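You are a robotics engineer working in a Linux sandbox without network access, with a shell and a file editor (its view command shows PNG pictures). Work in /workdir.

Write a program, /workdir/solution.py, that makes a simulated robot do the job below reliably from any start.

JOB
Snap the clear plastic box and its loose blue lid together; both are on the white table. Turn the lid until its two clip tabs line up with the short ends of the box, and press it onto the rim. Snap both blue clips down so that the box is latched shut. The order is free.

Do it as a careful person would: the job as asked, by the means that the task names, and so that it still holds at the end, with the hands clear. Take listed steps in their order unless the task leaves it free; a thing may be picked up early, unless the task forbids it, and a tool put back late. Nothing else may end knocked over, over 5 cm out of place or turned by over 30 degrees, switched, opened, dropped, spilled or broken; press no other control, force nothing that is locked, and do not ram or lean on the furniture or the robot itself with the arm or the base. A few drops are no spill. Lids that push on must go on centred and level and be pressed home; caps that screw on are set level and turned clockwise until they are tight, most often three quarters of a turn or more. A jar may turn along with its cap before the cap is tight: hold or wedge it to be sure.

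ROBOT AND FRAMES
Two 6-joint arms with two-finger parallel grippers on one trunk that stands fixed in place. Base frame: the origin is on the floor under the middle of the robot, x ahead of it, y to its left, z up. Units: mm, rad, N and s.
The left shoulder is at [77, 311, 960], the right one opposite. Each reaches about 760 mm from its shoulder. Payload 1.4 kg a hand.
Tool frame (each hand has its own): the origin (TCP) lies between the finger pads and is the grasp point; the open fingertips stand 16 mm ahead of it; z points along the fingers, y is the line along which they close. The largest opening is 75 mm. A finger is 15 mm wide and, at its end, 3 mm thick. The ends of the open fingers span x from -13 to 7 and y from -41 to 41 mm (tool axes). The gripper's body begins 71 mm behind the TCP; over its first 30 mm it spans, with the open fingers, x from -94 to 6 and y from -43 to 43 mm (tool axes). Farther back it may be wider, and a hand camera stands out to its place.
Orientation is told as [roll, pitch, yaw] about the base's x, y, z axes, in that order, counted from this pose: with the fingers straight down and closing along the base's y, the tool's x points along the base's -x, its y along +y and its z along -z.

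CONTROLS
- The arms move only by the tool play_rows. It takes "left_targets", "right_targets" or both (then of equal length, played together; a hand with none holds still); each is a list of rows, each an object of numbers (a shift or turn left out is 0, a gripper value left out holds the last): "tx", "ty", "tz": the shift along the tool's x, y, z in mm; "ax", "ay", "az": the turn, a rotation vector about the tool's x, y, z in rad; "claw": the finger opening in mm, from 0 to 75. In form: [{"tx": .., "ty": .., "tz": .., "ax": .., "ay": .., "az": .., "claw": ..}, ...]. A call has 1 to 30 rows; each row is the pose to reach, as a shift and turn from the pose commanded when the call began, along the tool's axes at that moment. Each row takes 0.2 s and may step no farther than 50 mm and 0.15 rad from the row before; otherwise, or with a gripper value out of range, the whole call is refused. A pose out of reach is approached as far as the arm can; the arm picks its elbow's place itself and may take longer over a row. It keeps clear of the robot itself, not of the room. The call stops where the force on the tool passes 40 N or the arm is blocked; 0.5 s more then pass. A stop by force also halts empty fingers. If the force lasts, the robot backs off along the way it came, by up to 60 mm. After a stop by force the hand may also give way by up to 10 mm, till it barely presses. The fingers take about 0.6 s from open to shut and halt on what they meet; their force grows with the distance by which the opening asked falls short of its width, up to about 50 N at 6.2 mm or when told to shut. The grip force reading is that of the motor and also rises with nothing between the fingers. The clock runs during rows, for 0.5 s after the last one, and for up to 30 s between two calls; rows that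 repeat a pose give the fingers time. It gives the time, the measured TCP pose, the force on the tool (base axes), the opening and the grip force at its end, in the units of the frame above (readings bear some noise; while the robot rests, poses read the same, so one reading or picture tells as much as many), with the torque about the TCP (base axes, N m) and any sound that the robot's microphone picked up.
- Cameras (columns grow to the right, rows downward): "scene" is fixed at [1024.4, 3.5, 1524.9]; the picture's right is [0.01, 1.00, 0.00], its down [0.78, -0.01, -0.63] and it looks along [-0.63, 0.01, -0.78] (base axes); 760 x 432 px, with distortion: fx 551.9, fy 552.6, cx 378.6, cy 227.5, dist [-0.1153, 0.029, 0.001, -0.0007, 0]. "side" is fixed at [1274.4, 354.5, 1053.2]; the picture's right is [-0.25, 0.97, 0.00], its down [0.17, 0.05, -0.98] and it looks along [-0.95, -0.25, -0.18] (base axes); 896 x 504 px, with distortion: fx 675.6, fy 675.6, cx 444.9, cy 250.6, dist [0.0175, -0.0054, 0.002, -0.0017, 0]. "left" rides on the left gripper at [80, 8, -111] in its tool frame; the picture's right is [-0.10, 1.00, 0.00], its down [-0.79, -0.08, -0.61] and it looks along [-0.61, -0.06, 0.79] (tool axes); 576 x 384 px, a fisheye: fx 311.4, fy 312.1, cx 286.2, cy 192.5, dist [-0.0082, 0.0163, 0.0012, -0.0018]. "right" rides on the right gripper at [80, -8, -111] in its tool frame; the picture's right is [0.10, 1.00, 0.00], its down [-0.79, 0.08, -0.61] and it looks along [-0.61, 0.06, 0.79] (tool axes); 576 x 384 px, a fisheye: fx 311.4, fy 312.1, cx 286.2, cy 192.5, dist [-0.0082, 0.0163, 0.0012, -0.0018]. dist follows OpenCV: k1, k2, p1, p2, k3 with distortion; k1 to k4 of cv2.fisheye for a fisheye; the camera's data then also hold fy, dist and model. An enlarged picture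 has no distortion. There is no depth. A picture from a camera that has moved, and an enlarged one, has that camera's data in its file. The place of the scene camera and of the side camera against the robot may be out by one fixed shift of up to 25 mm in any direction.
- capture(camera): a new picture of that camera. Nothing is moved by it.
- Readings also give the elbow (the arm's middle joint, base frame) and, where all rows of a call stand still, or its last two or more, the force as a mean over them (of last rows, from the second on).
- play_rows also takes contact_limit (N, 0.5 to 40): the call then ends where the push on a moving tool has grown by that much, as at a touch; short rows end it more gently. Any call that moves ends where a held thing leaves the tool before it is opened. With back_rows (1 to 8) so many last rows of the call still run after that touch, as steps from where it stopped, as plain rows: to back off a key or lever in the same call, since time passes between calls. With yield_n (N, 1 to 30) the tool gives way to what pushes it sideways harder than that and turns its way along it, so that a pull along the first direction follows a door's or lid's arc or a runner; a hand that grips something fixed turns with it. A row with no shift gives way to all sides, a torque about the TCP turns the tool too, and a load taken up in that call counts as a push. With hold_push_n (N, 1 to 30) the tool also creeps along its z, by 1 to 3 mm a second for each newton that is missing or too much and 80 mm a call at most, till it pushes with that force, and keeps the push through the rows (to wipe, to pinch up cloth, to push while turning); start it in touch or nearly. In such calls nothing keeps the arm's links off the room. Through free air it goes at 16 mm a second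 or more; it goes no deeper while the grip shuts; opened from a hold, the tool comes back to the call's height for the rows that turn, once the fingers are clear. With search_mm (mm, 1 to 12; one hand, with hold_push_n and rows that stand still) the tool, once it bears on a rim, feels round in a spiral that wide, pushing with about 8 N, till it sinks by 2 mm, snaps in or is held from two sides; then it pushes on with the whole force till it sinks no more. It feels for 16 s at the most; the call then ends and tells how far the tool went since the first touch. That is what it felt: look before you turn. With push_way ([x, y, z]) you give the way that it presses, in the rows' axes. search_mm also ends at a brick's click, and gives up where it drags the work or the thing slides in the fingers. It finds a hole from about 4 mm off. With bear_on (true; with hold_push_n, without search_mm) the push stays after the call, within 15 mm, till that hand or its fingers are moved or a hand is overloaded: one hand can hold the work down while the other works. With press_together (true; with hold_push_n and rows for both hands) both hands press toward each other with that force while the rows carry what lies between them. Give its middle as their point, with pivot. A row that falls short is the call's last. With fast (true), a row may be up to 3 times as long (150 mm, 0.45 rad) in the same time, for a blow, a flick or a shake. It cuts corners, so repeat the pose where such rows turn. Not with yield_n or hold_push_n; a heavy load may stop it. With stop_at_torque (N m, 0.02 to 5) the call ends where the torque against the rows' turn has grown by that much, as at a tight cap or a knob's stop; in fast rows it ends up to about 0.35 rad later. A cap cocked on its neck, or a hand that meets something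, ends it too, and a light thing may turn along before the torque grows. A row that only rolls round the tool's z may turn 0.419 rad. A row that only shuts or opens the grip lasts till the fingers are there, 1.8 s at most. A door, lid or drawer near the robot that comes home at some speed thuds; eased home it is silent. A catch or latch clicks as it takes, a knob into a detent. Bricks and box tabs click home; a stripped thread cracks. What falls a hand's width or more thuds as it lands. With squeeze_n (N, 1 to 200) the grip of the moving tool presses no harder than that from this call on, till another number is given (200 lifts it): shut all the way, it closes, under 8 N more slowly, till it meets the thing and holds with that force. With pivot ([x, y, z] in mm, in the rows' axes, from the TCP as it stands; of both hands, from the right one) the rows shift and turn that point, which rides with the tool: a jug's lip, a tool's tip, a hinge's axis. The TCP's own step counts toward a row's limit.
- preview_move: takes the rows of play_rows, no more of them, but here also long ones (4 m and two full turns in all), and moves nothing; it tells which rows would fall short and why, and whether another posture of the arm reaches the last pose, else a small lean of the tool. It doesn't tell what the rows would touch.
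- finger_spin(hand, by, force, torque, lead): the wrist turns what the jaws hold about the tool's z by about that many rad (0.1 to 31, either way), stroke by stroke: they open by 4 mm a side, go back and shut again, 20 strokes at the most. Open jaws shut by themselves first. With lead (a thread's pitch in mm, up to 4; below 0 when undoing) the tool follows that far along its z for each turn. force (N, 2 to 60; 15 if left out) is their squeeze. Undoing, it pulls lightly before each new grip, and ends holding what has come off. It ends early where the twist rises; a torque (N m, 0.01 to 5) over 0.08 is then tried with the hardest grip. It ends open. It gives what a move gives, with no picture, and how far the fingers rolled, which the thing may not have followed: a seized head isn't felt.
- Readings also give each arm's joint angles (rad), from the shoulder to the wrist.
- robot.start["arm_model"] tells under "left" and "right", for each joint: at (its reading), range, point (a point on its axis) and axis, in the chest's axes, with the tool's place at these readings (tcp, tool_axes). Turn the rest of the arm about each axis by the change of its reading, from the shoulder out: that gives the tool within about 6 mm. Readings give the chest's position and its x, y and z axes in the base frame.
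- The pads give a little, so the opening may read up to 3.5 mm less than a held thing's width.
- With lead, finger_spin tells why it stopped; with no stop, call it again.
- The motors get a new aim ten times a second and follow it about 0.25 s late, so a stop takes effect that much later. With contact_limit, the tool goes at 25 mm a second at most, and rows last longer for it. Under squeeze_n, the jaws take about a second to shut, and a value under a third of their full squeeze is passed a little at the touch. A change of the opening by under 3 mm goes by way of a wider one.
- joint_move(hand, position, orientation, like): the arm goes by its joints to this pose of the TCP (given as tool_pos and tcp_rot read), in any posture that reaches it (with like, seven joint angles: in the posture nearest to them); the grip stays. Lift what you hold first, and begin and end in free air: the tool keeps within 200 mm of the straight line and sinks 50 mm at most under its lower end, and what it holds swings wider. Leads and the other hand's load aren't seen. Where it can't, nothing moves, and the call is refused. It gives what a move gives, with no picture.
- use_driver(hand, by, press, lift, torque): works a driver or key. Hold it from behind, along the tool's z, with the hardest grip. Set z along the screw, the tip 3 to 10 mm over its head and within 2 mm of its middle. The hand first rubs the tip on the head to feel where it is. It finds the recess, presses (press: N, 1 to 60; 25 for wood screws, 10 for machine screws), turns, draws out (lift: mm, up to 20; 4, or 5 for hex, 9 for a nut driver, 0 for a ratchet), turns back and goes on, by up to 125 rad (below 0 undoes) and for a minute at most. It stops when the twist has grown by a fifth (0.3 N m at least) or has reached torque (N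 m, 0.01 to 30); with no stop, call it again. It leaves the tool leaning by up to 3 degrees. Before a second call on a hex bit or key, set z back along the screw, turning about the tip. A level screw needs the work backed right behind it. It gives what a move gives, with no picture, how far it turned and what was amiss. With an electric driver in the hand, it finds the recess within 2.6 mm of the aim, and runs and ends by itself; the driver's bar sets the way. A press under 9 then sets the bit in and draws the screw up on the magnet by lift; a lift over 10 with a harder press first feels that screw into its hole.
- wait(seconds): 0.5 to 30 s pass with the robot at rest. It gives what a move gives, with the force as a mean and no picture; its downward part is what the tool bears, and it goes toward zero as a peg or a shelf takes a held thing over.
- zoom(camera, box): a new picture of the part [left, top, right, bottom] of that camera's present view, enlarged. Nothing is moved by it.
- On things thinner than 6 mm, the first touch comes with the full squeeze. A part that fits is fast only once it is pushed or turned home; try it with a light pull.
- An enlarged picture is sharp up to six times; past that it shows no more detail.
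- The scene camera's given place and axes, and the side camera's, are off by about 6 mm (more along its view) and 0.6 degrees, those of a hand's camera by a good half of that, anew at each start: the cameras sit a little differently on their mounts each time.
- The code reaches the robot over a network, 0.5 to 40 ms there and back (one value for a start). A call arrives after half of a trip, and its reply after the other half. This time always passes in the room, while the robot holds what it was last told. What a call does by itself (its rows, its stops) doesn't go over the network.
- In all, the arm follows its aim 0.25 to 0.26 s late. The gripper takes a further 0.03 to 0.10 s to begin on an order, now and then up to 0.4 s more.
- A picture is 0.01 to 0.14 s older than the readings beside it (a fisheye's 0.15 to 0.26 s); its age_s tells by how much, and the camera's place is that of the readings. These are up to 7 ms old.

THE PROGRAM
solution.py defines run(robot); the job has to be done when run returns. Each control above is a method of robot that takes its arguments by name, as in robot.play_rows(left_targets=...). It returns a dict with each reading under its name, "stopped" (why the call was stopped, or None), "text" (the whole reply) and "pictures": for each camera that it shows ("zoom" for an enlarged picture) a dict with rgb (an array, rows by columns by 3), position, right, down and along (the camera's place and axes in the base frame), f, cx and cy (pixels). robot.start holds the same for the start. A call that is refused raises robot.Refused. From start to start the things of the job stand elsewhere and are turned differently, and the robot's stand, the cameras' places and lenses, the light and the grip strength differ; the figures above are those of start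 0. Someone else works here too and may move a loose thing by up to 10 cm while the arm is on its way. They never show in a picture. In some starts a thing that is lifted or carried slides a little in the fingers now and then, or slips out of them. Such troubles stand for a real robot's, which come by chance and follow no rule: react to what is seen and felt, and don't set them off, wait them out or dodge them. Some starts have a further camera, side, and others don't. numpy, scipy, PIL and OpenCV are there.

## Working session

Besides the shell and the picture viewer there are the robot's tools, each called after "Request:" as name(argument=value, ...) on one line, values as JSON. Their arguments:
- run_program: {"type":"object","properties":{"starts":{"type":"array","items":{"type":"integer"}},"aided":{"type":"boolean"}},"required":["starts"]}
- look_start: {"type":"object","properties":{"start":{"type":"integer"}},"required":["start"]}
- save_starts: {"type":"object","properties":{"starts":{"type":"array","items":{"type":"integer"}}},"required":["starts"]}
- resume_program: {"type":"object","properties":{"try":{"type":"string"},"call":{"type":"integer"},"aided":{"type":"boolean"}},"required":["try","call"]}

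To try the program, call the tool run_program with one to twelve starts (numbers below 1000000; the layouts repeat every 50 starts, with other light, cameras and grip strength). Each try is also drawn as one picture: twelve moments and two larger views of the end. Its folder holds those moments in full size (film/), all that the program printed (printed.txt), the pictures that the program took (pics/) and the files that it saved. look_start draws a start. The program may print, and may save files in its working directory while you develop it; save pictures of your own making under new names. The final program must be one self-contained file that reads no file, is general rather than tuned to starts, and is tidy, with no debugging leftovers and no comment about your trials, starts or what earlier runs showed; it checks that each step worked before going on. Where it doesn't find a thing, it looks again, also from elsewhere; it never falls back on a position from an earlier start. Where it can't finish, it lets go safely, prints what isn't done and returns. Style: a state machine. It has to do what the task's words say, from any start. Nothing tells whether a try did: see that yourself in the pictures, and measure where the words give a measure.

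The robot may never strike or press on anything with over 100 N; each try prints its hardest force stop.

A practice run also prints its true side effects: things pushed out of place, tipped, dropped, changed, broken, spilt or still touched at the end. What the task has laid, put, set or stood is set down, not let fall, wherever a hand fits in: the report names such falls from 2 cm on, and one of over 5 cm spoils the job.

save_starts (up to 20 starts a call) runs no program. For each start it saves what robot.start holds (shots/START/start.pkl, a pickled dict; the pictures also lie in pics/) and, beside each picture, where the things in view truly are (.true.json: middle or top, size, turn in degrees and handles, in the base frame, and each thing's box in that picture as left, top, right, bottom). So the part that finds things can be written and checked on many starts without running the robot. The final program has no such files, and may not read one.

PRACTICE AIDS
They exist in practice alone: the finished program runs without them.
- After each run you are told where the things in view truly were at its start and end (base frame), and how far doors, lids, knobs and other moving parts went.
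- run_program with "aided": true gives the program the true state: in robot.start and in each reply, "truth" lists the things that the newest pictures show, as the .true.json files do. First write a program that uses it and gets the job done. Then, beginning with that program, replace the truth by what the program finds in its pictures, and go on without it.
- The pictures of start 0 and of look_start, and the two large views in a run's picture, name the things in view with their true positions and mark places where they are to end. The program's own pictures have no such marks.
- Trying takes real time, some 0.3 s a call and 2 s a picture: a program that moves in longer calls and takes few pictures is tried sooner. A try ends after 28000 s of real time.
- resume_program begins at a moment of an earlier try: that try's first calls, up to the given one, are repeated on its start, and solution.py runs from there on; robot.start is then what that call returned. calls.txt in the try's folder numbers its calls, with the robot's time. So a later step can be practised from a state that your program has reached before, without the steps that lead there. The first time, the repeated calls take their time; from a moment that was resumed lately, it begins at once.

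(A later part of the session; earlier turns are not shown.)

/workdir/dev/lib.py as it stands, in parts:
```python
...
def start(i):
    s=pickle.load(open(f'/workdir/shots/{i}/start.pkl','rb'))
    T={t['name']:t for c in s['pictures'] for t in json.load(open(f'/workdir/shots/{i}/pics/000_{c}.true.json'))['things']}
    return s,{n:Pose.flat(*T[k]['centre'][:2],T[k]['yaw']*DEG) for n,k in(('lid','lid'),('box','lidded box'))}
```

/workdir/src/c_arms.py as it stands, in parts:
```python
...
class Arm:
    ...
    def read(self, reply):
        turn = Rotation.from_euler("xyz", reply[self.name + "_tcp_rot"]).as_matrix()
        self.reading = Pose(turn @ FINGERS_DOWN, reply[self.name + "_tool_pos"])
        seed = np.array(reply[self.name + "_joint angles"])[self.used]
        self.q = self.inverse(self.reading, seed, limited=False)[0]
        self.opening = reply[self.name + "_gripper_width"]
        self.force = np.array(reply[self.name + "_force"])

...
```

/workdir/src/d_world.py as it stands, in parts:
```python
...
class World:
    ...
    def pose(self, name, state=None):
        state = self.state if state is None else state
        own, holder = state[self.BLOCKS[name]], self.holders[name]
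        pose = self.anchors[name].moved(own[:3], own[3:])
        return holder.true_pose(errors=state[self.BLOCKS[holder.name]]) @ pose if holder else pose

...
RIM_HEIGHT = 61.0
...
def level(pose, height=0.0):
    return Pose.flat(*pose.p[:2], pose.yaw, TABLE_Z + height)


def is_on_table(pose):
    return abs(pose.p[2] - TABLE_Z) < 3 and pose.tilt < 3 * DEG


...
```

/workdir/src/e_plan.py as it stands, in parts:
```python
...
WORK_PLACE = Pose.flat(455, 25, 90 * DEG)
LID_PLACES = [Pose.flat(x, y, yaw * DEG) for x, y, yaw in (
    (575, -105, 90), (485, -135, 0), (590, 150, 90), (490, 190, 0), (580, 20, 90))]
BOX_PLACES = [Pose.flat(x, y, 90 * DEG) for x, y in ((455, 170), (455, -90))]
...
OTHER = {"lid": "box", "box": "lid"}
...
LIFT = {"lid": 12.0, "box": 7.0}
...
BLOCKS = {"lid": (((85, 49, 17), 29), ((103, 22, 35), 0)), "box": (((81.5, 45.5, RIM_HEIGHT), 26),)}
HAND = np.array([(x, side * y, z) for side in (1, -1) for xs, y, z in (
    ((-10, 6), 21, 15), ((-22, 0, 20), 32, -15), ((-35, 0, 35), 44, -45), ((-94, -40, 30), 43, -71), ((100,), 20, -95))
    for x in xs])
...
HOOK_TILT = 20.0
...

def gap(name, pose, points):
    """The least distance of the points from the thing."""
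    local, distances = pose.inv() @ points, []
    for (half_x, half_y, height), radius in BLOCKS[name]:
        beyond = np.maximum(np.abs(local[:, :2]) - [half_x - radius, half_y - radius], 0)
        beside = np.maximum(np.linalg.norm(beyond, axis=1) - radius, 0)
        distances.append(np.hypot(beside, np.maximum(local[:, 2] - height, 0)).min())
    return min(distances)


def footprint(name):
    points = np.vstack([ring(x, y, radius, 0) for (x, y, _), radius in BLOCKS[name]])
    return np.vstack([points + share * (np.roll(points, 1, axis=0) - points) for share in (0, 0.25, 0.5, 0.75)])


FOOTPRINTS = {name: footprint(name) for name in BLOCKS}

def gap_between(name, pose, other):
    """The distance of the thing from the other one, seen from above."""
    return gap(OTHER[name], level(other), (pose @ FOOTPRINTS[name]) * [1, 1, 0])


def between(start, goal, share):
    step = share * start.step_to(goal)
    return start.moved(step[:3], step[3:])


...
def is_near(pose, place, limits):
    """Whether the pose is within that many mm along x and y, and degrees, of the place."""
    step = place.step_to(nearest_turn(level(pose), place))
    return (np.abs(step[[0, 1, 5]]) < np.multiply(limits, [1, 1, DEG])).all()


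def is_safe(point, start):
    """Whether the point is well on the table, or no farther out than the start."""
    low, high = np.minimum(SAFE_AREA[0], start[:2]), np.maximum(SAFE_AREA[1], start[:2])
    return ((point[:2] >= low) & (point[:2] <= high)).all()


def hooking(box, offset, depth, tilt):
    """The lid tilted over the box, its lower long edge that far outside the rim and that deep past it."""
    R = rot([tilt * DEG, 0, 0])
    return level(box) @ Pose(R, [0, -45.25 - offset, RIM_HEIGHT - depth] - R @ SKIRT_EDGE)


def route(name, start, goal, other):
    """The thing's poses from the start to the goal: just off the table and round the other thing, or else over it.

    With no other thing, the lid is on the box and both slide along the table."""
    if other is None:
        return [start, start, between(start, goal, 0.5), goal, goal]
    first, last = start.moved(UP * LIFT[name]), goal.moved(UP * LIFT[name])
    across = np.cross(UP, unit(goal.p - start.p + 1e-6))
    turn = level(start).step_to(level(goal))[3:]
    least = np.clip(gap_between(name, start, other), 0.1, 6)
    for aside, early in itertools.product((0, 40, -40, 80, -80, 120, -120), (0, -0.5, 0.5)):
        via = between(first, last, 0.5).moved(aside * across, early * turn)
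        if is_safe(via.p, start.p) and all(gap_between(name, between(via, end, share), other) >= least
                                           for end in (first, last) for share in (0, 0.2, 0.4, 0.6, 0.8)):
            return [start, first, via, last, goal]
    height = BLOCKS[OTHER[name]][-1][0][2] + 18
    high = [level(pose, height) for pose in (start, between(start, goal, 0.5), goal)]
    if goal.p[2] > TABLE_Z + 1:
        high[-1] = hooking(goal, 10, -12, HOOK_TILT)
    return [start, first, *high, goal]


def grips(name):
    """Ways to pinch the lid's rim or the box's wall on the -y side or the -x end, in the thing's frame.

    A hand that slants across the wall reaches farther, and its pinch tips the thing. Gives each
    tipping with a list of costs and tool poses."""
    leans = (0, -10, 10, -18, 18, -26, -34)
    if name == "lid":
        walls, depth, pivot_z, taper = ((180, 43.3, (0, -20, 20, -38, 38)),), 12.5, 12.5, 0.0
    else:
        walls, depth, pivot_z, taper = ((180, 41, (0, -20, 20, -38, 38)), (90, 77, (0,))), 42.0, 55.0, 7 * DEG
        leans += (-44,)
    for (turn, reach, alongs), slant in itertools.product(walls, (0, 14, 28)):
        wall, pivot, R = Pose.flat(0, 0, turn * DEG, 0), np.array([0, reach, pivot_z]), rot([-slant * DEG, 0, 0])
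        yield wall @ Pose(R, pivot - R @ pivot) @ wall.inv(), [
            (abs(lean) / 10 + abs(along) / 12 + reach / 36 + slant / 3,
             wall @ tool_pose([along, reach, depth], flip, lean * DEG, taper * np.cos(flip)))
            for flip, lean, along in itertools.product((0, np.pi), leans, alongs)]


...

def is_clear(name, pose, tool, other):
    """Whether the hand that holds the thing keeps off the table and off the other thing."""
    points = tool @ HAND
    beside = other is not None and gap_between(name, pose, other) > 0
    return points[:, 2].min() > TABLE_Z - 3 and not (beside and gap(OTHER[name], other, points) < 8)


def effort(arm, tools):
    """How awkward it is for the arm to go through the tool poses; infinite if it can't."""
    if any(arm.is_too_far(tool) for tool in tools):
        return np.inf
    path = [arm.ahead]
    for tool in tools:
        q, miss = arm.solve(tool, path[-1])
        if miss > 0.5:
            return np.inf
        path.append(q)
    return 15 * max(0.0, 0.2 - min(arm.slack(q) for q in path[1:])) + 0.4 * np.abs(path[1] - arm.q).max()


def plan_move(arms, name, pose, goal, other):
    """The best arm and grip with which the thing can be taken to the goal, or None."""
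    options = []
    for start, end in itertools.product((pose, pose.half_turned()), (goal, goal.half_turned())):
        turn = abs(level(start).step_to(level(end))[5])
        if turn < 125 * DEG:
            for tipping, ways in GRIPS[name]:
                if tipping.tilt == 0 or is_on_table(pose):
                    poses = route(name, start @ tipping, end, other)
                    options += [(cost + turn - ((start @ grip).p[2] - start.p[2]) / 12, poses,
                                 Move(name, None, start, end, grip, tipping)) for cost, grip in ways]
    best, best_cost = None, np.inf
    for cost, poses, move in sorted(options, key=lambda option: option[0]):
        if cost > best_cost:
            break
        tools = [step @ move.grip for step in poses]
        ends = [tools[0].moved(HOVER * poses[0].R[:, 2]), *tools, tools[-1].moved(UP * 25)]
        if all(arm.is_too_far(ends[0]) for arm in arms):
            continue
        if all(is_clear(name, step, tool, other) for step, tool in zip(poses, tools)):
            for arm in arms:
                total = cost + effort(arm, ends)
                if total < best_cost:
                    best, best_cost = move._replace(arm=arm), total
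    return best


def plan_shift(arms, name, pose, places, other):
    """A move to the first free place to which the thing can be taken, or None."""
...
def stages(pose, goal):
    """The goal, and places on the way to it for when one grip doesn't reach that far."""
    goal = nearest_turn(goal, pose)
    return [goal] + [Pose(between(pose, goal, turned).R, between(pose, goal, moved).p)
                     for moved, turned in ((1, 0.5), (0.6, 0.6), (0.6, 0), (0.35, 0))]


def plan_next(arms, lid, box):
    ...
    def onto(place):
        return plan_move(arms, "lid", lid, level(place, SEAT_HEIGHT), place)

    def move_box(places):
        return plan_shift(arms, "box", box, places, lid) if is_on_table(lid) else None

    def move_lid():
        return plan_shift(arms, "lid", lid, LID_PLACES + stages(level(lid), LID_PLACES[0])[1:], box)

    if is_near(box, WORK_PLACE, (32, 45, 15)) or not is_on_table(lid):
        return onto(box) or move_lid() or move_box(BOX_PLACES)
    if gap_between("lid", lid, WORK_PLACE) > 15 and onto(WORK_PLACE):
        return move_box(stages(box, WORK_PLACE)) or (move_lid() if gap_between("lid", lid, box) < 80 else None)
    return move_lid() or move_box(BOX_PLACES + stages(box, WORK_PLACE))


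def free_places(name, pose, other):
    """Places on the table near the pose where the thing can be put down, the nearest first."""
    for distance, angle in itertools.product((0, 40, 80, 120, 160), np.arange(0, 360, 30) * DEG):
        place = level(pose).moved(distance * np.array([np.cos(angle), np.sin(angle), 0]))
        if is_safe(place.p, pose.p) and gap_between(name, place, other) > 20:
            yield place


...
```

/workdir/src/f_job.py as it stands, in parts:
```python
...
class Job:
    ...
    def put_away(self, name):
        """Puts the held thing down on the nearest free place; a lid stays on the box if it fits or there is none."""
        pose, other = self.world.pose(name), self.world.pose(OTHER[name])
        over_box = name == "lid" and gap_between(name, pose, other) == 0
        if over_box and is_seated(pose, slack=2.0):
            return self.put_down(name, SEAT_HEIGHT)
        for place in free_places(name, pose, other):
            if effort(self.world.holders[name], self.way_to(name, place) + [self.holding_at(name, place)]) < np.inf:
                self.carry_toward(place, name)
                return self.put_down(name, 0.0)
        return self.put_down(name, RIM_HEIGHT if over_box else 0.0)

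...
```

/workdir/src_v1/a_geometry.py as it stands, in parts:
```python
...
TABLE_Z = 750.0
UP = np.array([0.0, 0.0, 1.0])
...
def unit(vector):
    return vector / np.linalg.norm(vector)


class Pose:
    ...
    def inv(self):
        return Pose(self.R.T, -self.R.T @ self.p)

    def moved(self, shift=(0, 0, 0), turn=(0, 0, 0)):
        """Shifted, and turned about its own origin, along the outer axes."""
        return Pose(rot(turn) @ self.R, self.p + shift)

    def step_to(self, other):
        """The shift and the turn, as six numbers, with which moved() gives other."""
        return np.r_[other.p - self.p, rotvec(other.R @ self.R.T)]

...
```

```bash
cd /workdir; grep -n "" runs/028_start12/log.txt | sed -n '28,90p' | cut -c1-330
```

```text
28:  look [128.0, 68] ['box', 'lid'] 8.2s l:sc 0.98/0.96 [1] l:si 1.11/0.99 [1] l:ri 0.89/0.97 [0] l:le 0.64/0.84 l+:le 0.68/0.88 [4] b:sc 1.00/0.98 [0] b:si 0.62/0.66 b+:si 0.68/0.75 b:ri 0.88/0.99 [1] b:le 0.70/0.98 [1]
29:     est lid [572.8 -52.9 749.9] y-90.2 t0.1 | box [453.4  30.8 750. ] y-89.8 t0.1
30:     TRUE l 98.6 | lid [570.0, -50.0] y-90.0 t0 [750.0, 767.0] | lidded [450.0, 33.0] y90.0 t0 [750.0, 811.0] | r 98.6
31:PICK_LID [128.0, 68]
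32:  move lid right -> [453.4  30.8 800.5] y-89.8 t0.0 tip [ -0.  -43.3  12.5] z [ 0.   5.6 -8.3] tipping 0
33:  look [148.4, 76] ['box', 'lid'] 5.7s l:sc 0.91/0.98 [1] l:si 1.11/0.99 [1] l:ri 0.57/0.98 [2] l:le 0.62/0.88 [1] b:sc 0.11/0.35 b+:sc 0.17/0.50 b:si 0.59/0.62 b+:si 0.66/0.73 b:ri 0.62/0.96 [1] b:le 0.69/0.98 [1]
34:     est lid [572.8 -52.5 749.9] y-90.2 t0.1 | box [453.3  31.1 750. ] y-89.8 t0.1
35:     TRUE l 98.6 | lid [570.0, -50.0] y-90.0 t0 [750.0, 767.0] | lidded [450.0, 33.0] y90.0 t0 [750.0, 811.0] | r 98.6
36:  grip right 0.0 -> 10.8 tip [531.6 -53.  765.1] F [-3.8 -1.9  4.4]
37:  look [161.1, 86] ['box', 'lid'] 8.5s l:sc 0.74/0.97 [0] l:si 1.05/0.99 [1] l:ri 0.60/0.96 [4] l:le 0.49/0.92 [8] b:sc 0.30/0.78 b+:sc 0.31/0.80 [0] b:si 0.60/0.65 b+:si 0.66/0.74 b:ri 0.67/0.98 [3] b:le 0.70/0.97 [4]
38:     est lid [570.9 -53.6 751.5] y-89.9 t1.1 | box [453.2  31.  750. ] y-89.8 t0.1
39:     TRUE l 98.5 | lid [568.0, -51.0] y-90.0 t1 [750.0, 770.0] | lidded [450.0, 33.0] y90.0 t0 [750.0, 811.0] | r 98.5
40:   TEXT [175.4, 88] ['stopped in row 17 (right hand): the held thing left the tool; the commanded pose is now the measured one']
41:RECOVER [175.4, 88]
42:SURVEY [187.1, 95]
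43:  look [188.1, 104] ['box', 'lid'] 46.0s l:sc 0.25/0.27 l+:sc 0.34/0.36 l:si 0.14/0.14 l+:si 0.18/0.17 l:ri 0.16/0.16 l+:ri 0.12/0.14 l:le 0.27/0.29 l+:le 0.32/0.36 l*:sc 0.30/0.28 l*:si 0.20/0.22 l*:ri 0.25/0.26 l*:le 0.34/0.36 [0] l:si 0.88/0.98 [1] l:ri 0.84/0.82 l+:ri 0.95/0.94 [4] l:le 0.56/0.61 l+:le 0.56/0.62 b:sc 0.65
44:     est lid [524.6 -28.3 781.1] y-117.7 t39.7 | box [453.   31.1 750. ] y-89.8 t0.1
45:     TRUE l 97.2 | lid [527.0, -28.0] y-117.0 t40 [750.0, 825.0] | lidded [450.0, 33.0] y91.0 t0 [750.0, 811.0] | r 95.8
46:SEARCH [188.1, 104]
47:   TEXT [240.3, 105] ["left hand out of reach, approached as far as the arm can: row 20 (row 20: the arm would meet the robot's body; short by 1.0 mm and 0.07 rad)"]
48:RECOVER [240.3, 105]
49:SURVEY [245.3, 109]
50:  look [246.3, 114] ['box', 'lid'] 8.5s l:sc 0.68/0.94 [2] l:si 0.81/0.81 l+:si 0.81/0.82 [7] l:ri 0.78/0.84 l+:ri 0.86/0.86 [31] l:le 0.51/0.54 l+:le 0.51/0.55 b:sc 0.65/0.99 [0] b:si 0.60/0.82 b+:si 0.60/0.81 [10] b:ri 0.79/0.88 [6] b:le 0.63/0.97 [19]
51:     est lid [525.  -28.2 781.2] y-117.6 t39.9 | box [453.1  31.2 750. ] y-89.8 t0.1
52:     TRUE l 97.2 | lid [527.0, -28.0] y-117.0 t40 [750.0, 825.0] | lidded [450.0, 33.0] y91.0 t0 [750.0, 811.0] | r 95.8
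53:SEARCH [246.3, 114]
54:   TEXT [261.1, 115] ["left hand out of reach, approached as far as the arm can: row 21 (row 21: the arm would meet the robot's body; short by 2.0 mm and 0.052 rad)"]
55:RECOVER [261.1, 115]
56:SURVEY [266.2, 119]
57:  look [267.2, 124] ['box', 'lid'] 7.3s l:sc 0.68/0.95 [2] l:si 0.79/0.83 l+:si 0.81/0.82 [3] l:ri 0.83/0.84 l+:ri 0.83/0.82 [3] l:le 0.50/0.54 l+:le 0.50/0.54 b:sc 0.65/0.99 [0] b:si 0.60/0.80 b+:si 0.61/0.82 [7] b:ri 0.79/0.88 [5] b:le 0.63/0.96 [13]
58:     est lid [525.  -28.2 781.2] y-117.6 t39.9 | box [453.   31.2 750. ] y-89.8 t0.2
59:     TRUE l 97.2 | lid [527.0, -28.0] y-117.0 t40 [750.0, 825.0] | lidded [450.0, 33.0] y91.0 t0 [750.0, 811.0] | r 95.8
60:SEARCH [267.2, 124]
61:SURVEY [278.6, 126]
62:  look [279.6, 131] ['box', 'lid'] 5.7s l:sc 0.42/0.98 [0] l:si 0.43/0.77 l+:si 0.43/0.75 [5] l:ri 0.38/1.00 [3] l:le 0.30/0.51 l+:le 0.30/0.54 b:sc 0.64/0.99 [0] b:si 0.58/0.79 b+:si 0.61/0.83 [6] b:ri 0.79/0.89 [5] b:le 0.64/0.95 [5]
63:     est lid [525.2 -28.1 781.2] y-117.6 t40.0 | box [453.1  31.3 750. ] y-89.8 t0.2
64:     TRUE l 97.2 | lid [527.0, -28.0] y-117.0 t40 [750.0, 825.0] | lidded [450.0, 33.0] y91.0 t0 [750.0, 811.0] | r 95.8
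65:SEARCH [279.6, 131]
66:SURVEY [292.1, 133]
67:  look [293.1, 138] ['box', 'lid'] 5.8s l:sc 0.41/0.98 [0] l:si 0.38/0.70 l+:si 0.39/0.71 l:ri 0.39/1.00 [2] l:le 0.28/0.49 l+:le 0.27/0.50 b:sc 0.64/0.99 [0] b:si 0.60/0.81 b+:si 0.61/0.83 [6] b:ri 0.70/0.89 [2] b:le 0.64/0.99 [1]
68:     est lid [525.3 -28.  781.2] y-117.6 t39.9 | box [453.2  31.4 750. ] y-89.7 t0.2
69:     TRUE l 97.2 | lid [527.0, -28.0] y-117.0 t40 [750.0, 825.0] | lidded [450.0, 33.0] y91.0 t0 [750.0, 811.0] | r 95.8
70:SEARCH [293.1, 138]
71:   TEXT [302.8, 139] ["left hand out of reach, approached as far as the arm can: row 9 (row 9: the arm would meet the robot's body; short by 1.0 mm and 0.052 rad)"]
72:RECOVER [302.8, 139]
73:SURVEY [308.9, 143]
74:  look [309.9, 148] ['box', 'lid'] 6.6s l:sc 0.41/0.98 [0] l:si 0.40/0.72 l+:si 0.41/0.72 l:ri 0.39/1.00 [1] l:le 0.30/0.54 l+:le 0.31/0.54 b:sc 0.64/0.99 [0] b:si 0.58/0.78 b+:si 0.60/0.84 [5] b:ri 0.80/0.89 [3] b:le 0.64/0.97 [2]
75:     est lid [525.4 -27.9 781.1] y-117.6 t40.0 | box [453.3  31.4 750. ] y-89.7 t0.2
76:     TRUE l 97.2 | lid [527.0, -28.0] y-117.0 t40 [750.0, 825.0] | lidded [450.0, 33.0] y91.0 t0 [750.0, 811.0] | r 95.8
77:SEARCH [309.9, 148]
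78:   TEXT [322.5, 149] ["left hand out of reach, approached as far as the arm can: row 22 (row 22: the arm would meet the robot's body; short by 1.0 mm and 0.052 rad)"]
79:RECOVER [322.5, 149]
80:SURVEY [327.6, 153]
81:  look [328.6, 158] ['box', 'lid'] 6.4s l:sc 0.41/0.98 [0] l:si 0.41/0.73 l+:si 0.41/0.72 l:ri 0.39/1.00 [5] l:le 0.30/0.53 l+:le 0.30/0.53 b:sc 0.64/0.99 [0] b:si 0.63/0.84 b+:si 0.60/0.82 [29] b:ri 0.81/0.89 [2] b:le 0.64/0.97 [1]
82:     est lid [525.3 -27.8 781.1] y-117.6 t40.0 | box [453.2  31.4 750. ] y-89.7 t0.2
83:     TRUE l 97.2 | lid [527.0, -28.0] y-117.0 t40 [750.0, 825.0] | lidded [450.0, 33.0] y91.0 t0 [750.0, 811.0] | r 95.8
84:SEARCH [328.6, 158]
85:SURVEY [339.3, 160]
86:  look [340.3, 165] ['box', 'lid'] 5.0s l:sc 0.42/0.98 [0] l:si 0.41/0.74 l+:si 0.42/0.75 l:ri 0.36/0.94 [4] l:le 0.30/0.51 l+:le 0.30/0.54 b:sc 0.64/0.99 [0] b:si 0.59/0.80 b+:si 0.60/0.83 [5] b:ri 0.80/0.91 [2] b:le 0.65/0.96 [6]
87:     est lid [525.2 -27.9 781. ] y-117.6 t40.0 | box [453.2  31.3 750. ] y-89.7 t0.2
88:     TRUE l 97.2 | lid [527.0, -28.0] y-117.0 t40 [750.0, 825.0] | lidded [450.0, 33.0] y91.0 t0 [750.0, 811.0] | r 95.8
89:SEARCH [340.3, 165]
90:SURVEY [352.0, 167]
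```

View /workdir/runs/028_start12/film.png

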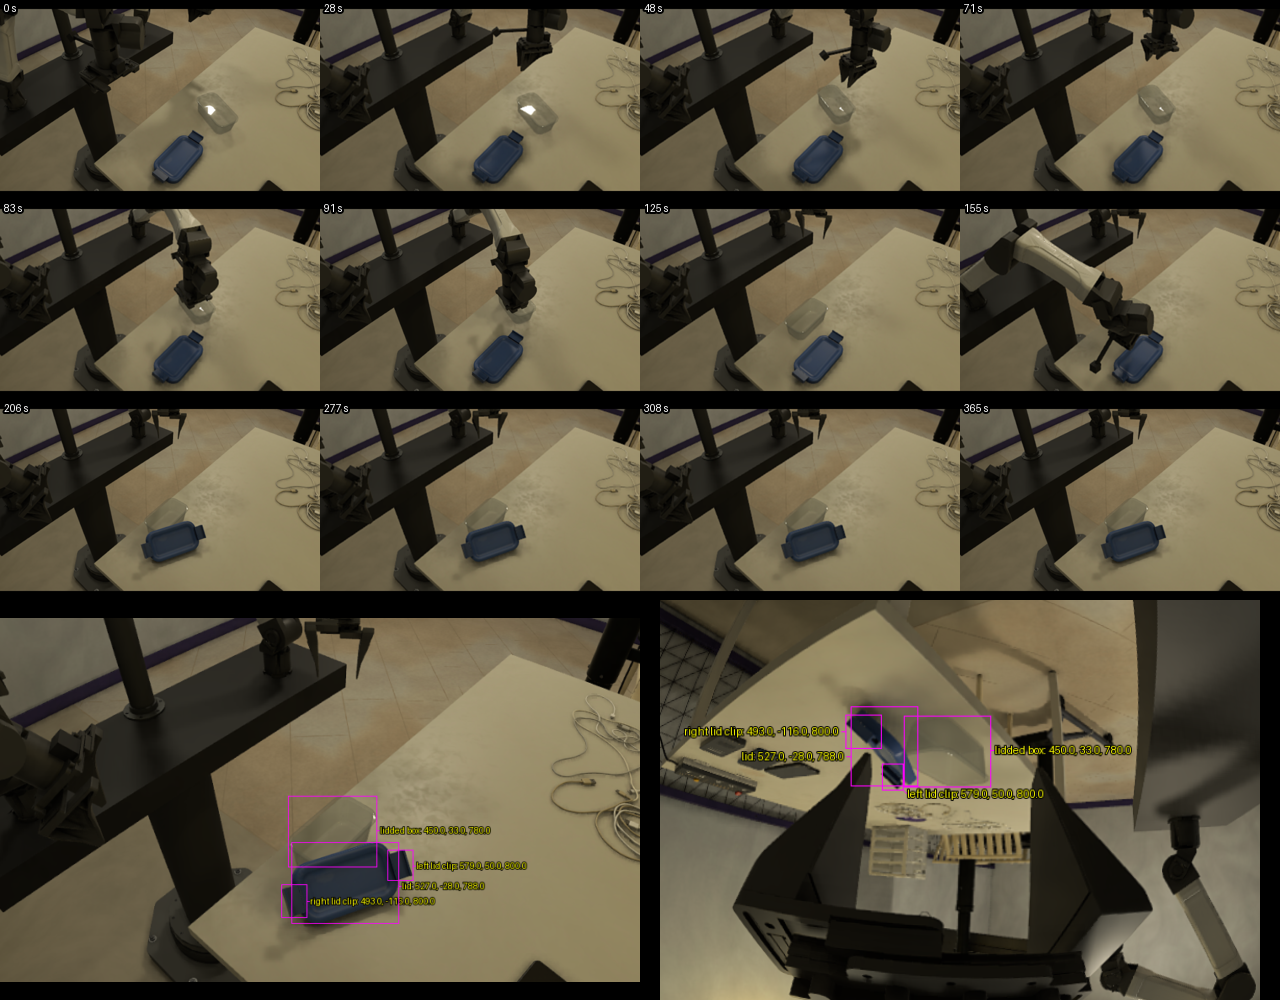

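```bash
cd /workdir && for s in 14 5 10 16; do echo "=== $s"; grep -v "^     est\|^  look\|^errors" runs/028_start$s/log.txt | awk '!/TRUE/ || prev!=$0 {print} /TRUE/{prev=$0}' | cut -c1-200 | sed -n '1,42p'; done
```

```text
=== 14
     TRUE l 98.6 | lid [470.0, 0.0] y-90.0 t0 [750.0, 767.0] | lidded [535.0, 308.0] y76.0 t0 [750.0, 811.0] | r 98.6
SURVEY [13.5, 7]
SHIFT [14.6, 12]
  move lid right -> [ 575. -105.  750.] y-90.0 t0.0 tip [ -0.  -43.3  12.5] z [ 0.   4.4 -9. ] tipping 0
  grip right 0.0 -> 10.5 tip [434.8  -5.  769. ] F [-3.1 -2.4  5.8]
     TRUE l 98.4 | lid [472.0, -1.0] y-91.0 t1 [752.0, 773.0] | lidded [535.0, 308.0] y76.0 t0 [750.0, 811.0] | r 98.4
  grip right 26.0 -> 25.6 tip [ 529.4 -105.8  768.7] F [0.5 1.  1. ]
SURVEY [69.5, 39]
     TRUE l 98.3 | lid [570.0, -95.0] y-89.0 t0 [750.0, 767.0] | lidded [535.0, 308.0] y76.0 t0 [750.0, 811.0] | r 98.3
SHIFT [70.5, 44]
  move box left -> [455.  25. 750.] y-90.0 t0.0 tip [ -0. -41.  42.] z [ 1.2 -0.3 -9.9] tipping 0
  grip left 0.0 -> 6.9 tip [499.3 312.4 791.6] F [-2.3 -0.1  1.3]
     TRUE l 98.3 | lid [570.0, -95.0] y-89.0 t0 [750.0, 767.0] | lidded [531.0, 308.0] y76.0 t0 [751.0, 813.0] | r 98.3
  grip left 30.0 -> 29.7 tip [412.6  23.7 797.1] F [0.9 0.1 0.7]
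SURVEY [130.4, 70]
     TRUE l 98.3 | lid [570.0, -95.0] y-89.0 t0 [750.0, 767.0] | lidded [451.0, 35.0] y90.0 t0 [750.0, 811.0] | r 98.3
PICK_LID [131.4, 75]
  move lid right -> [454.6  29.2 800.5] y-90.0 t0.0 tip [ -0.  -43.3  12.5] z [-0.1  4.4 -9. ] tipping 0
  grip right 0.0 -> 10.8 tip [ 533.5 -101.5  768.6] F [-0.6 -0.5  6.7]
     TRUE l 98.2 | lid [571.0, -94.0] y-89.0 t1 [756.0, 775.0] | lidded [451.0, 35.0] y90.0 t0 [750.0, 811.0] | r 98.2
RECOVER [170.6, 94]
   TEXT [172.4, 96] ['stopped in row 1 (right hand): the held thing left the tool; the commanded pose is now the measured one']
RECOVER [172.4, 96]
SURVEY [185.2, 103]
     TRUE l 92.7 | lid [546.0, -101.0] y-92.0 t0 [750.0, 767.0] | lidded [451.0, 35.0] y90.0 t0 [750.0, 811.0] | r 93.0
PICK_LID [186.2, 108]
  move lid right -> [454.6  28.9 800.5] y-90.0 t0.0 tip [ -0.  -43.3  12.5] z [ 0.   1.7 -9.8] tipping 0
  grip right 0.0 -> 10.7 tip [ 507.  -105.9  766.5] F [ 0.1 -0.2  5.9]
     TRUE l 92.3 | lid [544.0, -103.0] y-92.0 t1 [752.0, 772.0] | lidded [451.0, 35.0] y90.0 t0 [750.0, 811.0] | r 92.5
SET_LID [251.1, 129]
     TRUE l 92.2 | lid [433.0, 30.0] y-90.0 t19 [813.0, 864.0] | lidded [451.0, 35.0] y90.0 t0 [750.0, 811.0] | r 92.3
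     TRUE l 92.0 | lid [460.0, 37.0] y-89.0 t0 [800.0, 818.0] | lidded [460.0, 37.0] y91.0 t0 [750.0, 811.0] | r 92.1
   TEXT [296.4, 155] ['heard: snap']
  grip right 26.0 -> 26.0 tip [422.4  29.4 817.3] F [0.2 0.4 0.4]
SURVEY [307.9, 159]
     TRUE l 91.8 | lid [460.0, 36.0] y-89.0 t0 [800.0, 817.0] | lidded [460.0, 37.0] y91.0 t0 [750.0, 811.0] | r 91.9
  clips [False, False]
PRESS_LID [308.9, 164]
SURVEY [353.7, 181]
     TRUE l 91.8 | lid [460.0, 36.0] y-89.0 t0 [800.0, 817.0] | lidded [460.0, 37.0] y91.0 t0 [750.0, 811.0] | r 91.8
  clips [False, False]
SNAP_CLIPS [354.7, 186]
=== 5
     TRUE l 98.6 | lid [470.0, -50.0] y-90.0 t0 [750.0, 767.0] | lidded [447.0, 258.0] y-131.0 t0 [750.0, 811.0] | r 98.6
SURVEY [14.0, 7]
SHIFT [15.0, 12]
  move lid right -> [ 575. -105.  750.] y-90.0 t0.0 tip [ -0.  -43.3  12.5] z [-0.   1.7 -9.8] tipping 0
  grip right 0.0 -> 10.6 tip [430.3 -57.9 761.2] F [-2.9 -1.9  4.7]
     TRUE l 98.3 | lid [470.0, -51.0] y-91.0 t0 [756.0, 774.0] | lidded [447.0, 258.0] y-131.0 t0 [750.0, 811.0] | r 98.5
  grip right 26.0 -> 25.4 tip [ 528.1 -105.6  760.1] F [-1.8 -0.1  0.7]
SURVEY [65.7, 39]
     TRUE l 98.2 | lid [568.0, -96.0] y-89.0 t0 [750.0, 767.0] | lidded [447.0, 258.0] y-131.0 t0 [750.0, 811.0] | r 98.4
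SHIFT [66.7, 44]
  move box left -> [455.  25. 750.] y-90.0 t0.0 tip [-77.   0.  42.] z [-0.8 -0.9 -9.9] tipping 0
     TRUE l 98.2 | lid [568.0, -96.0] y-89.0 t0 [750.0, 767.0] | lidded [494.0, 219.0] y-131.0 t0 [750.0, 811.0] | r 98.4
SURVEY [109.0, 60]
SHIFT [110.0, 65]
  move box left -> [455.  25. 750.] y-90.0 t0.0 tip [-77.   0.  42.] z [ 0.5 -2.  -9.8] tipping 0
  grip left 0.0 -> 6.8 tip [547.5 271.1 791.1] F [-3.8  0.9  0.2]
     TRUE l 98.2 | lid [568.0, -96.0] y-89.0 t0 [750.0, 767.0] | lidded [497.0, 221.0] y-131.0 t2 [750.0, 816.0] | r 98.4
  grip left 30.0 -> 29.9 tip [450.3 105.3 792.3] F [-0.1 -0.4  0.1]
SURVEY [168.4, 93]
     TRUE l 98.2 | lid [568.0, -96.0] y-89.0 t0 [750.0, 767.0] | lidded [445.0, 37.0] y-90.0 t0 [750.0, 811.0] | r 98.4
PICK_LID [169.4, 98]
  move lid right -> [449.   29.1 800.5] y-90.2 t0.0 tip [ -0.  -43.3  12.5] z [-0.   3.1 -9.5] tipping 0
  grip right 0.0 -> 10.7 tip [ 529.4 -104.6  762.5] F [-3.3 -1.6  4.4]
     TRUE l 98.1 | lid [568.0, -97.0] y-89.0 t1 [754.0, 773.0] | lidded [445.0, 37.0] y-90.0 t0 [750.0, 811.0] | r 98.3
SET_LID [218.6, 120]
     TRUE l 97.9 | lid [428.0, 34.0] y-90.0 t19 [816.0, 863.0] | lidded [445.0, 37.0] y-90.0 t0 [750.0, 811.0] | r 98.2
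     TRUE l 97.7 | lid [455.0, 37.0] y-90.0 t0 [800.0, 819.0] | lidded [454.0, 37.0] y-90.0 t0 [750.0, 811.0] | r 98.0
   TEXT [256.0, 146] ['heard: snap']
  grip right 26.0 -> 25.5 tip [417.1  30.  815. ] F [ 0.2 -0.1 -0.5]
SURVEY [266.9, 150]
     TRUE l 97.6 | lid [455.0, 37.0] y-90.0 t0 [800.0, 817.0] | lidded [455.0, 37.0] y-90.0 t0 [750.0, 811.0] | r 97.8
  clips [False, False]
PRESS_LID [267.9, 155]
SURVEY [301.4, 172]
  clips [False, False]
SNAP_CLIPS [302.4, 177]
   TEXT [332.4, 195] ['heard: click, click']
SURVEY [354.1, 204]
     TRUE l -0.0 | lid [458.0, 36.0] y-90.0 t0 [800.0, 817.0] | lidded [457.0, 36.0] y-90.0 t0 [750.0, 811.0] | r -0.0
  clips [True, True]
FINISH [355.1, 209]
=== 10
     TRUE l 98.6 | lid [520.0, -50.0] y-90.0 t0 [750.0, 767.0] | lidded [591.0, 156.0] y-26.0 t0 [750.0, 811.0] | r 98.6
SURVEY [17.1, 7]
SHIFT [18.1, 12]
  move lid right -> [ 575. -105.  750.] y-90.0 t0.0 tip [ -0.  -43.3  12.5] z [ 0.   1.7 -9.8] tipping 0
  grip right 0.0 -> 10.7 tip [479.9 -61.  763.6] F [-1.  -0.5  4.4]
     TRUE l 98.2 | lid [516.0, -52.0] y-90.0 t1 [751.0, 771.0] | lidded [591.0, 156.0] y-26.0 t0 [750.0, 811.0] | r 98.4
  grip right 26.0 -> 26.0 tip [ 529.3 -106.8  763. ] F [0.7 0.5 0.1]
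SURVEY [70.8, 39]
     TRUE l 98.2 | lid [569.0, -94.0] y-90.0 t0 [750.0, 767.0] | lidded [591.0, 156.0] y-26.0 t0 [750.0, 811.0] | r 98.3
SHIFT [71.8, 44]
  move box left -> [455.  25. 750.] y-90.0 t0.0 tip [-77.   0.  42.] z [ 1.1 -0.5 -9.9] tipping 0
     TRUE l 98.2 | lid [569.0, -94.0] y-90.0 t0 [750.0, 767.0] | lidded [682.0, 146.0] y-25.0 t0 [750.0, 811.0] | r 98.3
SURVEY [121.0, 60]
SHIFT [122.0, 65]
  move box left -> [455.  25. 750.] y-90.0 t0.0 tip [ -0. -41.  42.] z [ 6.7 -2.1 -7.1] tipping 0
  grip left 0.0 -> 6.2 tip [666.9 100.6 789.4] F [-2.9  1.2  1.5]
     TRUE l 98.2 | lid [569.0, -94.0] y-90.0 t0 [750.0, 767.0] | lidded [679.0, 142.0] y-24.0 t0 [750.0, 812.0] | r 98.3
  grip left 30.0 -> 30.5 tip [415.2  29.5 789.6] F [1.5 0.3 0.1]
SURVEY [179.4, 91]
     TRUE l 98.2 | lid [569.0, -94.0] y-90.0 t0 [750.0, 767.0] | lidded [454.0, 38.0] y-89.0 t0 [750.0, 811.0] | r 98.3
PICK_LID [180.4, 96]
  move lid right -> [455.8  30.3 800.5] y-89.2 t0.0 tip [ -0.  -43.3  12.5] z [-0.   3.1 -9.5] tipping 0
  grip right 0.0 -> 10.7 tip [ 529.3 -102.4  763.8] F [4.8 1.9 5.7]
     TRUE l 98.0 | lid [569.0, -94.0] y-90.0 t1 [756.0, 774.0] | lidded [454.0, 38.0] y-89.0 t0 [750.0, 811.0] | r 98.0
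SET_LID [228.6, 118]
     TRUE l 97.8 | lid [436.0, 33.0] y-89.0 t19 [815.0, 865.0] | lidded [454.0, 38.0] y-89.0 t0 [750.0, 811.0] | r 97.8
     TRUE l 97.6 | lid [463.0, 40.0] y-88.0 t0 [800.0, 818.0] | lidded [462.0, 40.0] y-88.0 t0 [750.0, 811.0] | r 97.6
   TEXT [266.9, 145] ['heard: snap']
  grip right 26.0 -> 25.9 tip [423.   31.3 816.7] F [1.4 1.7 0.7]
SURVEY [278.0, 149]
     TRUE l 97.5 | lid [463.0, 40.0] y-88.0 t0 [800.0, 817.0] | lidded [463.0, 40.0] y-88.0 t0 [750.0, 811.0] | r 97.4
  clips [False, False]
PRESS_LID [279.0, 154]
SURVEY [313.7, 171]
  clips [False, False]
SNAP_CLIPS [314.8, 176]
   TEXT [346.0, 195] ['heard: click']
   TEXT [347.8, 196] ['heard: click']
SURVEY [369.5, 205]
     TRUE l -0.0 | lid [467.0, 39.0] y-88.0 t0 [800.0, 817.0] | lidded [466.0, 39.0] y-88.0 t0 [750.0, 811.0] | r -0.0
  clips [True, True]
FINISH [370.6, 210]
=== 16
     TRUE l 98.6 | lid [520.0, -100.0] y-90.0 t0 [750.0, 767.0] | lidded [560.0, 88.0] y44.0 t0 [750.0, 811.0] | r 98.6
SURVEY [16.1, 7]
SHIFT [17.2, 12]
  move lid right -> [ 485. -135.  750.] y-180.0 t0.0 tip [ -0.  -43.3  12.5] z [ 0.   1.7 -9.8] tipping 0
  grip right 0.0 -> 10.7 tip [ 476.8 -106.4  764.9] F [0.6 0.9 5. ]
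     TRUE l 98.4 | lid [517.0, -102.0] y-90.0 t1 [754.0, 773.0] | lidded [560.0, 88.0] y44.0 t0 [750.0, 811.0] | r 98.5
  grip right 26.0 -> 25.8 tip [481.7 -93.2 765.4] F [3.6 2.1 0.2]
SURVEY [77.3, 39]
     TRUE l 98.3 | lid [481.0, -127.0] y-180.0 t0 [750.0, 767.0] | lidded [560.0, 88.0] y44.0 t0 [750.0, 811.0] | r 98.3
SHIFT [78.4, 44]
  move lid right -> [ 575. -105.  750.] y-134.8 t0.0 tip [ -0.  -43.3  12.5] z [ 4.4  0.  -9. ] tipping 0
  grip right 0.0 -> 10.6 tip [480.7 -90.6 765.5] F [-1.6 -0.9  6.7]
     TRUE l 97.8 | lid [480.0, -128.0] y180.0 t1 [755.0, 774.0] | lidded [560.0, 88.0] y44.0 t0 [750.0, 811.0] | r 98.3
  grip right 26.0 -> 25.5 tip [540.  -75.5 766. ] F [ 0.4 -0.9  0.1]
SURVEY [143.5, 72]
     TRUE l 97.7 | lid [572.0, -96.0] y-134.0 t0 [750.0, 767.0] | lidded [560.0, 88.0] y44.0 t0 [750.0, 811.0] | r 98.2
SHIFT [144.5, 77]
  move box left -> [455.  25. 750.] y-90.0 t0.0 tip [ -0. -41.  42.] z [ 0.8 -0.9 -9.9] tipping 0
  grip left 0.0 -> 6.7 tip [529.2 112.  788.8] F [-4.   2.3 -0.1]
     TRUE l 97.7 | lid [572.0, -96.0] y-134.0 t0 [750.0, 767.0] | lidded [554.0, 92.0] y44.0 t1 [750.0, 813.0] | r 98.2
  grip left 30.0 -> 29.8 tip [413.5  25.9 790.6] F [ 1.  -0.7 -0.3]
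SURVEY [208.2, 105]
     TRUE l 97.7 | lid [572.0, -96.0] y-134.0 t0 [750.0, 767.0] | lidded [453.0, 34.0] y90.0 t0 [750.0, 811.0] | r 98.2
PICK_LID [209.3, 110]
  move lid right -> [452.7  27.4 800.5] y-89.7 t0.0 tip [ -0.  -43.3  12.5] z [ 3.1  3.1 -9. ] tipping 0
  grip right 0.0 -> 10.6 tip [543.2 -72.2 765.3] F [0.6 1.3 5.1]
     TRUE l 97.4 | lid [570.0, -97.0] y-135.0 t1 [752.0, 772.0] | lidded [453.0, 34.0] y90.0 t0 [750.0, 811.0] | r 97.9
SET_LID [258.6, 133]
     TRUE l 97.3 | lid [435.0, 28.0] y-89.0 t19 [814.0, 866.0] | lidded [453.0, 34.0] y90.0 t0 [750.0, 811.0] | r 97.7
     TRUE l 97.1 | lid [462.0, 36.0] y-89.0 t0 [801.0, 818.0] | lidded [461.0, 36.0] y91.0 t0 [750.0, 811.0] | r 97.5
   TEXT [299.3, 162] ['heard: snap']
  grip right 26.0 -> 25.9 tip [419.   28.3 818. ] F [-2.9 -2.4 -0.1]
SURVEY [309.3, 166]
     TRUE l 97.0 | lid [462.0, 35.0] y-89.0 t0 [800.0, 817.0] | lidded [462.0, 36.0] y91.0 t0 [750.0, 811.0] | r 97.3
  clips [False, False]
PRESS_LID [310.4, 171]
SURVEY [342.6, 188]
     TRUE l 96.9 | lid [462.0, 35.0] y-89.0 t0 [800.0, 817.0] | lidded [462.0, 35.0] y91.0 t0 [750.0, 811.0] | r 97.3
  clips [False, False]
SNAP_CLIPS [343.6, 193]
   TEXT [375.6, 213] ['heard: click']
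   TEXT [377.3, 214] ['heard: click']
```

```bash
cd /workdir && cp -r src src_v2 && python3 - <<'EOF'
import re
p='src/e_plan.py'; s=open(p).read()
old=s[s.index('def gap(name'):s.index('def footprint')]
new='''def gap(name, pose, points):
    """The least distance of the points from the thing, below zero for a point within or under it."""
    local, distances = pose.inv() @ points, []
    for (half_x, half_y, height), radius in BLOCKS[name]:
        beyond = np.abs(local[:, :2]) - [half_x - radius, half_y - radius]
        beside = np.linalg.norm(np.maximum(beyond, 0), axis=1) + np.minimum(beyond.max(1), 0) - radius
        above = local[:, 2] - height
        distances.append(np.where(above > 0, np.hypot(np.maximum(beside, 0), above), beside).min())
    return min(distances)


'''
s=s.replace(old,new)
old=s[s.index('def gap_between'):s.index('def between')]
new='''def gap_between(name, pose, other):
    """The distance of the thing from the other one, seen from above; below zero where they overlap."""
    return gap(OTHER[name], level(other), (pose @ FOOTPRINTS[name]) * [1, 1, 0])


'''
s=s.replace(old,new)
s=s.replace('''    return np.vstack([points + share * (np.roll(points, 1, axis=0) - points) for share in (0, 0.25, 0.5, 0.75)])''',
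'''    return np.vstack([points + share * (np.roll(points, 1, axis=0) - points) for share in (0, 0.25, 0.5, 0.75)]
                     + [np.zeros(3)])''')
old=s[s.index('def route('):s.index('def grips')]
new='''def route(name, start, goal, other):
    """The thing's poses from the start to the goal: just off the table and round the other thing, or else over it.

    With no other thing, the lid is on the box and both slide along the table. Gives None if there is no way."""
    if other is None:
        return [start, start, between(start, goal, 0.5), goal, goal]
    first, last = start.moved(UP * LIFT[name]), goal.moved(UP * LIFT[name])
    across = np.cross(UP, unit(goal.p - start.p + 1e-6))
    turn = level(start).step_to(level(goal))[3:]
    least = np.clip(gap_between(name, start, other) - 1, 0.1 if name == "lid" else -np.inf, 6)
    for aside, early in itertools.product((0, 40, -40, 80, -80, 120, -120), (0, -0.5, 0.5)):
        via = between(first, last, 0.5).moved(aside * across, early * turn)
        if is_safe(via.p, start.p) and all(gap_between(name, between(via, end, share), other) >= least
                                           for end in (first, last) for share in np.linspace(0, 1, 6)):
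            return [start, first, via, last, goal]
    if name == "box":
        return None
    high = [level(pose, RIM_HEIGHT + 18) for pose in (start, between(start, goal, 0.5), goal)]
    if goal.p[2] > TABLE_Z + 1:
        high[-1] = hooking(goal, 10, -12, HOOK_TILT)
    return [start, first, *high, goal]


'''
s=s.replace(old,new)
old=s[s.index('def is_clear'):s.index('def effort')]
new='''def is_clear(name, pose, tool, other):
    """Whether the hand that holds the thing keeps off the table and off the other thing."""
    points = tool @ HAND
    least = 0 if name == "lid" and other is not None and gap_between(name, pose, other) < 0 else 8
    return points[:, 2].min() > TABLE_Z - 3 and (other is None or gap(OTHER[name], other, points) > least)


'''
s=s.replace(old,new)
s=s.replace('''                if tipping.tilt == 0 or is_on_table(pose):
                    poses = route(name, start @ tipping, end, other)
                    options''','''                if (tipping.tilt == 0 or is_on_table(pose)) and (poses := route(name, start @ tipping, end, other)):
                    options''')
old=s[s.index('    def move_box(places):'):s.index('def free_places')]
new='''    def move_box(places):
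        return plan_shift(arms, "box", box, places, lid)

    def move_lid():
        return plan_shift(arms, "lid", lid, LID_PLACES + stages(level(lid), LID_PLACES[0])[1:], box)

    if not is_on_table(lid):
        return onto(box) or move_lid() or move_box(free_places("box", box, lid))
    if is_near(box, WORK_PLACE, (32, 45, 15)):
        return onto(box) or move_lid() or move_box(BOX_PLACES)
    if gap_between("lid", lid, WORK_PLACE) > 15 and onto(WORK_PLACE):
        return move_box(stages(box, WORK_PLACE)) or move_lid()
    return move_lid() or move_box(BOX_PLACES + stages(box, WORK_PLACE))


'''
s=s.replace(old,new)
open(p,'w').write(s)
p='src/f_job.py'; s=open(p).read()
s=s.replace('gap_between(name, pose, other) == 0','gap_between(name, pose, other) < 0')
open(p,'w').write(s)
EOF
cat dev/mc.py; cat dev/lib.py
```

```text
exec(open('/workdir/dev/lib.py').read())
import sys
rng=np.random.default_rng(int(sys.argv[1])); N=int(sys.argv[2])
def show(p): return f'({p.p[0]:.0f},{p.p[1]:.0f},{p.yaw/DEG:.0f})'
fails=0
for k in range(N):
    s,T=start(int(rng.integers(35))); arms=[Arm(n,s) for n in('left','right')]
    for a in arms:
        a.errors[:6]=rng.normal(size=6)*np.array([.7,1,1,3,2,2])*DEG; a.q=watching(a,WORK_PLACE.p)
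    when=rng.integers(3); out=[]; t=time.process_time(); front=T['lid'].p[0]-190; right=T['lid'].p[1]-200; ok=False
    for step in range(8):
        if step==when:
            for _ in range(50):
                n=rng.choice(['lid','box']); an=rng.uniform(0,7); p=T[n].moved(rng.uniform(50,100)*np.array([np.cos(an),np.sin(an),0]),UP*rng.normal()*0.3*rng.integers(2))
                F=p@FOOTPRINTS[n]
                if gap_between(n,p,T[OTHER[n]])>3 and F[:,0].min()>front-10 and F[:,1].min()>right-10: T[n]=p; out.append(f'[{n} pushed {show(p)}]'); break
        m=plan_next(arms,T['lid'],T['box'])
        if m is None: break
        R=route(m.name,m.start@m.tipping,m.goal,T[OTHER[m.name]])
        out.append(f"{m.name}/{m.arm.name[0]}{' tip%.0f'%(m.tipping.tilt/DEG) if m.tipping.tilt>0.01 else ''}{' HIGH' if len(R)>5 and m.goal.p[2]<751 else ''}>{show(m.goal)}")
        if m.goal.p[2]>751:
            if step<when: when=step+1; out.pop(); continue
            ok=True; out.append('' if reaches_clips(arms,m.goal) else 'NOCLIP'); out.append('' if plan_press(arms,m.goal) else 'NOPRESS'); break
        T[m.name]=m.goal
    fails+=not ok
    print('ok  ' if ok else 'FAIL',f'{time.process_time()-t:.0f}s',' '.join(out),'' if ok else f"lid{show(T['lid'])} box{show(T['box'])}",flush=True)
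print(fails,'of',N)
import glob,pickle,json,time,sys
exec(''.join(open(f).read() for f in sorted(glob.glob('/workdir/src/[a-f]_*.py'))))
np.set_printoptions(precision=2,suppress=True,linewidth=170)
def draw(shape,v,pose,im=None,col=None):
    if im is None: im=(255*(v.data['rgb'][:,:,::-1]/255.)**0.8).astype('uint8').copy()
    P,n=outline(shape,pose,v)
    if len(P)==0: return im
    px=v.project(pose@P); sc=v.px_per_mm(pose.p)
    o,f=edge_offsets(v,shape.blue,px,n,max(2,sc),sc); hid=hidden(v,shape.blue,px,n)
    for q,ok,h in zip(px,f&(np.abs(o)<max(0.8,0.4*sc)),hid): cv2.circle(im,(int(round(q[0])),int(round(q[1]))),1 if col is None else 0,col or((0,255,0) if ok else (0,200,255) if h else (0,0,255)),-1)
    return im
SHAPES={'lid':OPEN_LID,'box':BOX,'shut':ANY_LID,'any':ANY_LID}
def records(run):
    R,P=pickle.load(open(f'/workdir/runs/{run}/rec.pkl','rb'))
    for r in R:
        r['camera']=P[r['pic']][0]; r['run']=run; r['P']=P
        for k in('cam','expected','pose'): r[k]=Pose(*r[k])
        r['est']={n:Pose(*p) for n,p in r['est'].items()}
    return R
def view_of(r):
    c,d=r['P'][r['pic']]; v=View(c,{**d,'rgb':cv2.imdecode(np.frombuffer(d['rgb'],'uint8'),1)}); v.pose=r['cam']; return v
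def montage(ims,cols,w,labels=None):
    out=[]
    for i,im in enumerate(ims):
        h=w*2//3; k=min(w/im.shape[1],h/im.shape[0]); t=np.zeros((h,w,3),'uint8'); im=cv2.resize(im,None,fx=k,fy=k,interpolation=cv2.INTER_AREA if k<1 else cv2.INTER_CUBIC)[:h,:w]; t[:im.shape[0],:im.shape[1]]=im
        if labels: cv2.putText(t,labels[i],(3,14),0,0.5,(255,0,255),1)
        out.append(t)
    while len(out)%cols: out.append(out[0]*0)
    cv2.imwrite('/tmp/a.png',np.vstack([np.hstack(out[i:i+cols]) for i in range(0,len(out),cols)]))
def loadpic(f):
    d=json.load(open(f[:-4]+'.json')); d['rgb']=cv2.imread(f)[:,:,::-1].copy(); return d
def start(i):
    s=pickle.load(open(f'/workdir/shots/{i}/start.pkl','rb'))
    T={t['name']:t for c in s['pictures'] for t in json.load(open(f'/workdir/shots/{i}/pics/000_{c}.true.json'))['things']}
    return s,{n:Pose.flat(*T[k]['centre'][:2],T[k]['yaw']*DEG) for n,k in(('lid','lid'),('box','lidded box'))}
```

```bash
cd /workdir && for i in $(seq 0 34); do ls shots/$i/pics 2>/dev/null | grep -c side.png; done | tr '\n' ' '; ls shots | wc -l; ls shots/3 shots/3/pics
```

```text
1 1 1 1 1 1 1 1 1 1 1 1 1 1 1 1 1 1 1 1 1 1 1 1 1 1 1 1 1 1 1 1 1 1 1 35
shots/3:
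pics
start.pkl

shots/3/pics:
000_left.json
000_left.png
000_left.true.json
000_right.json
000_right.png
000_right.true.json
000_scene.json
000_scene.png
000_scene.true.json
000_side.json
000_side.png
000_side.true.json
```

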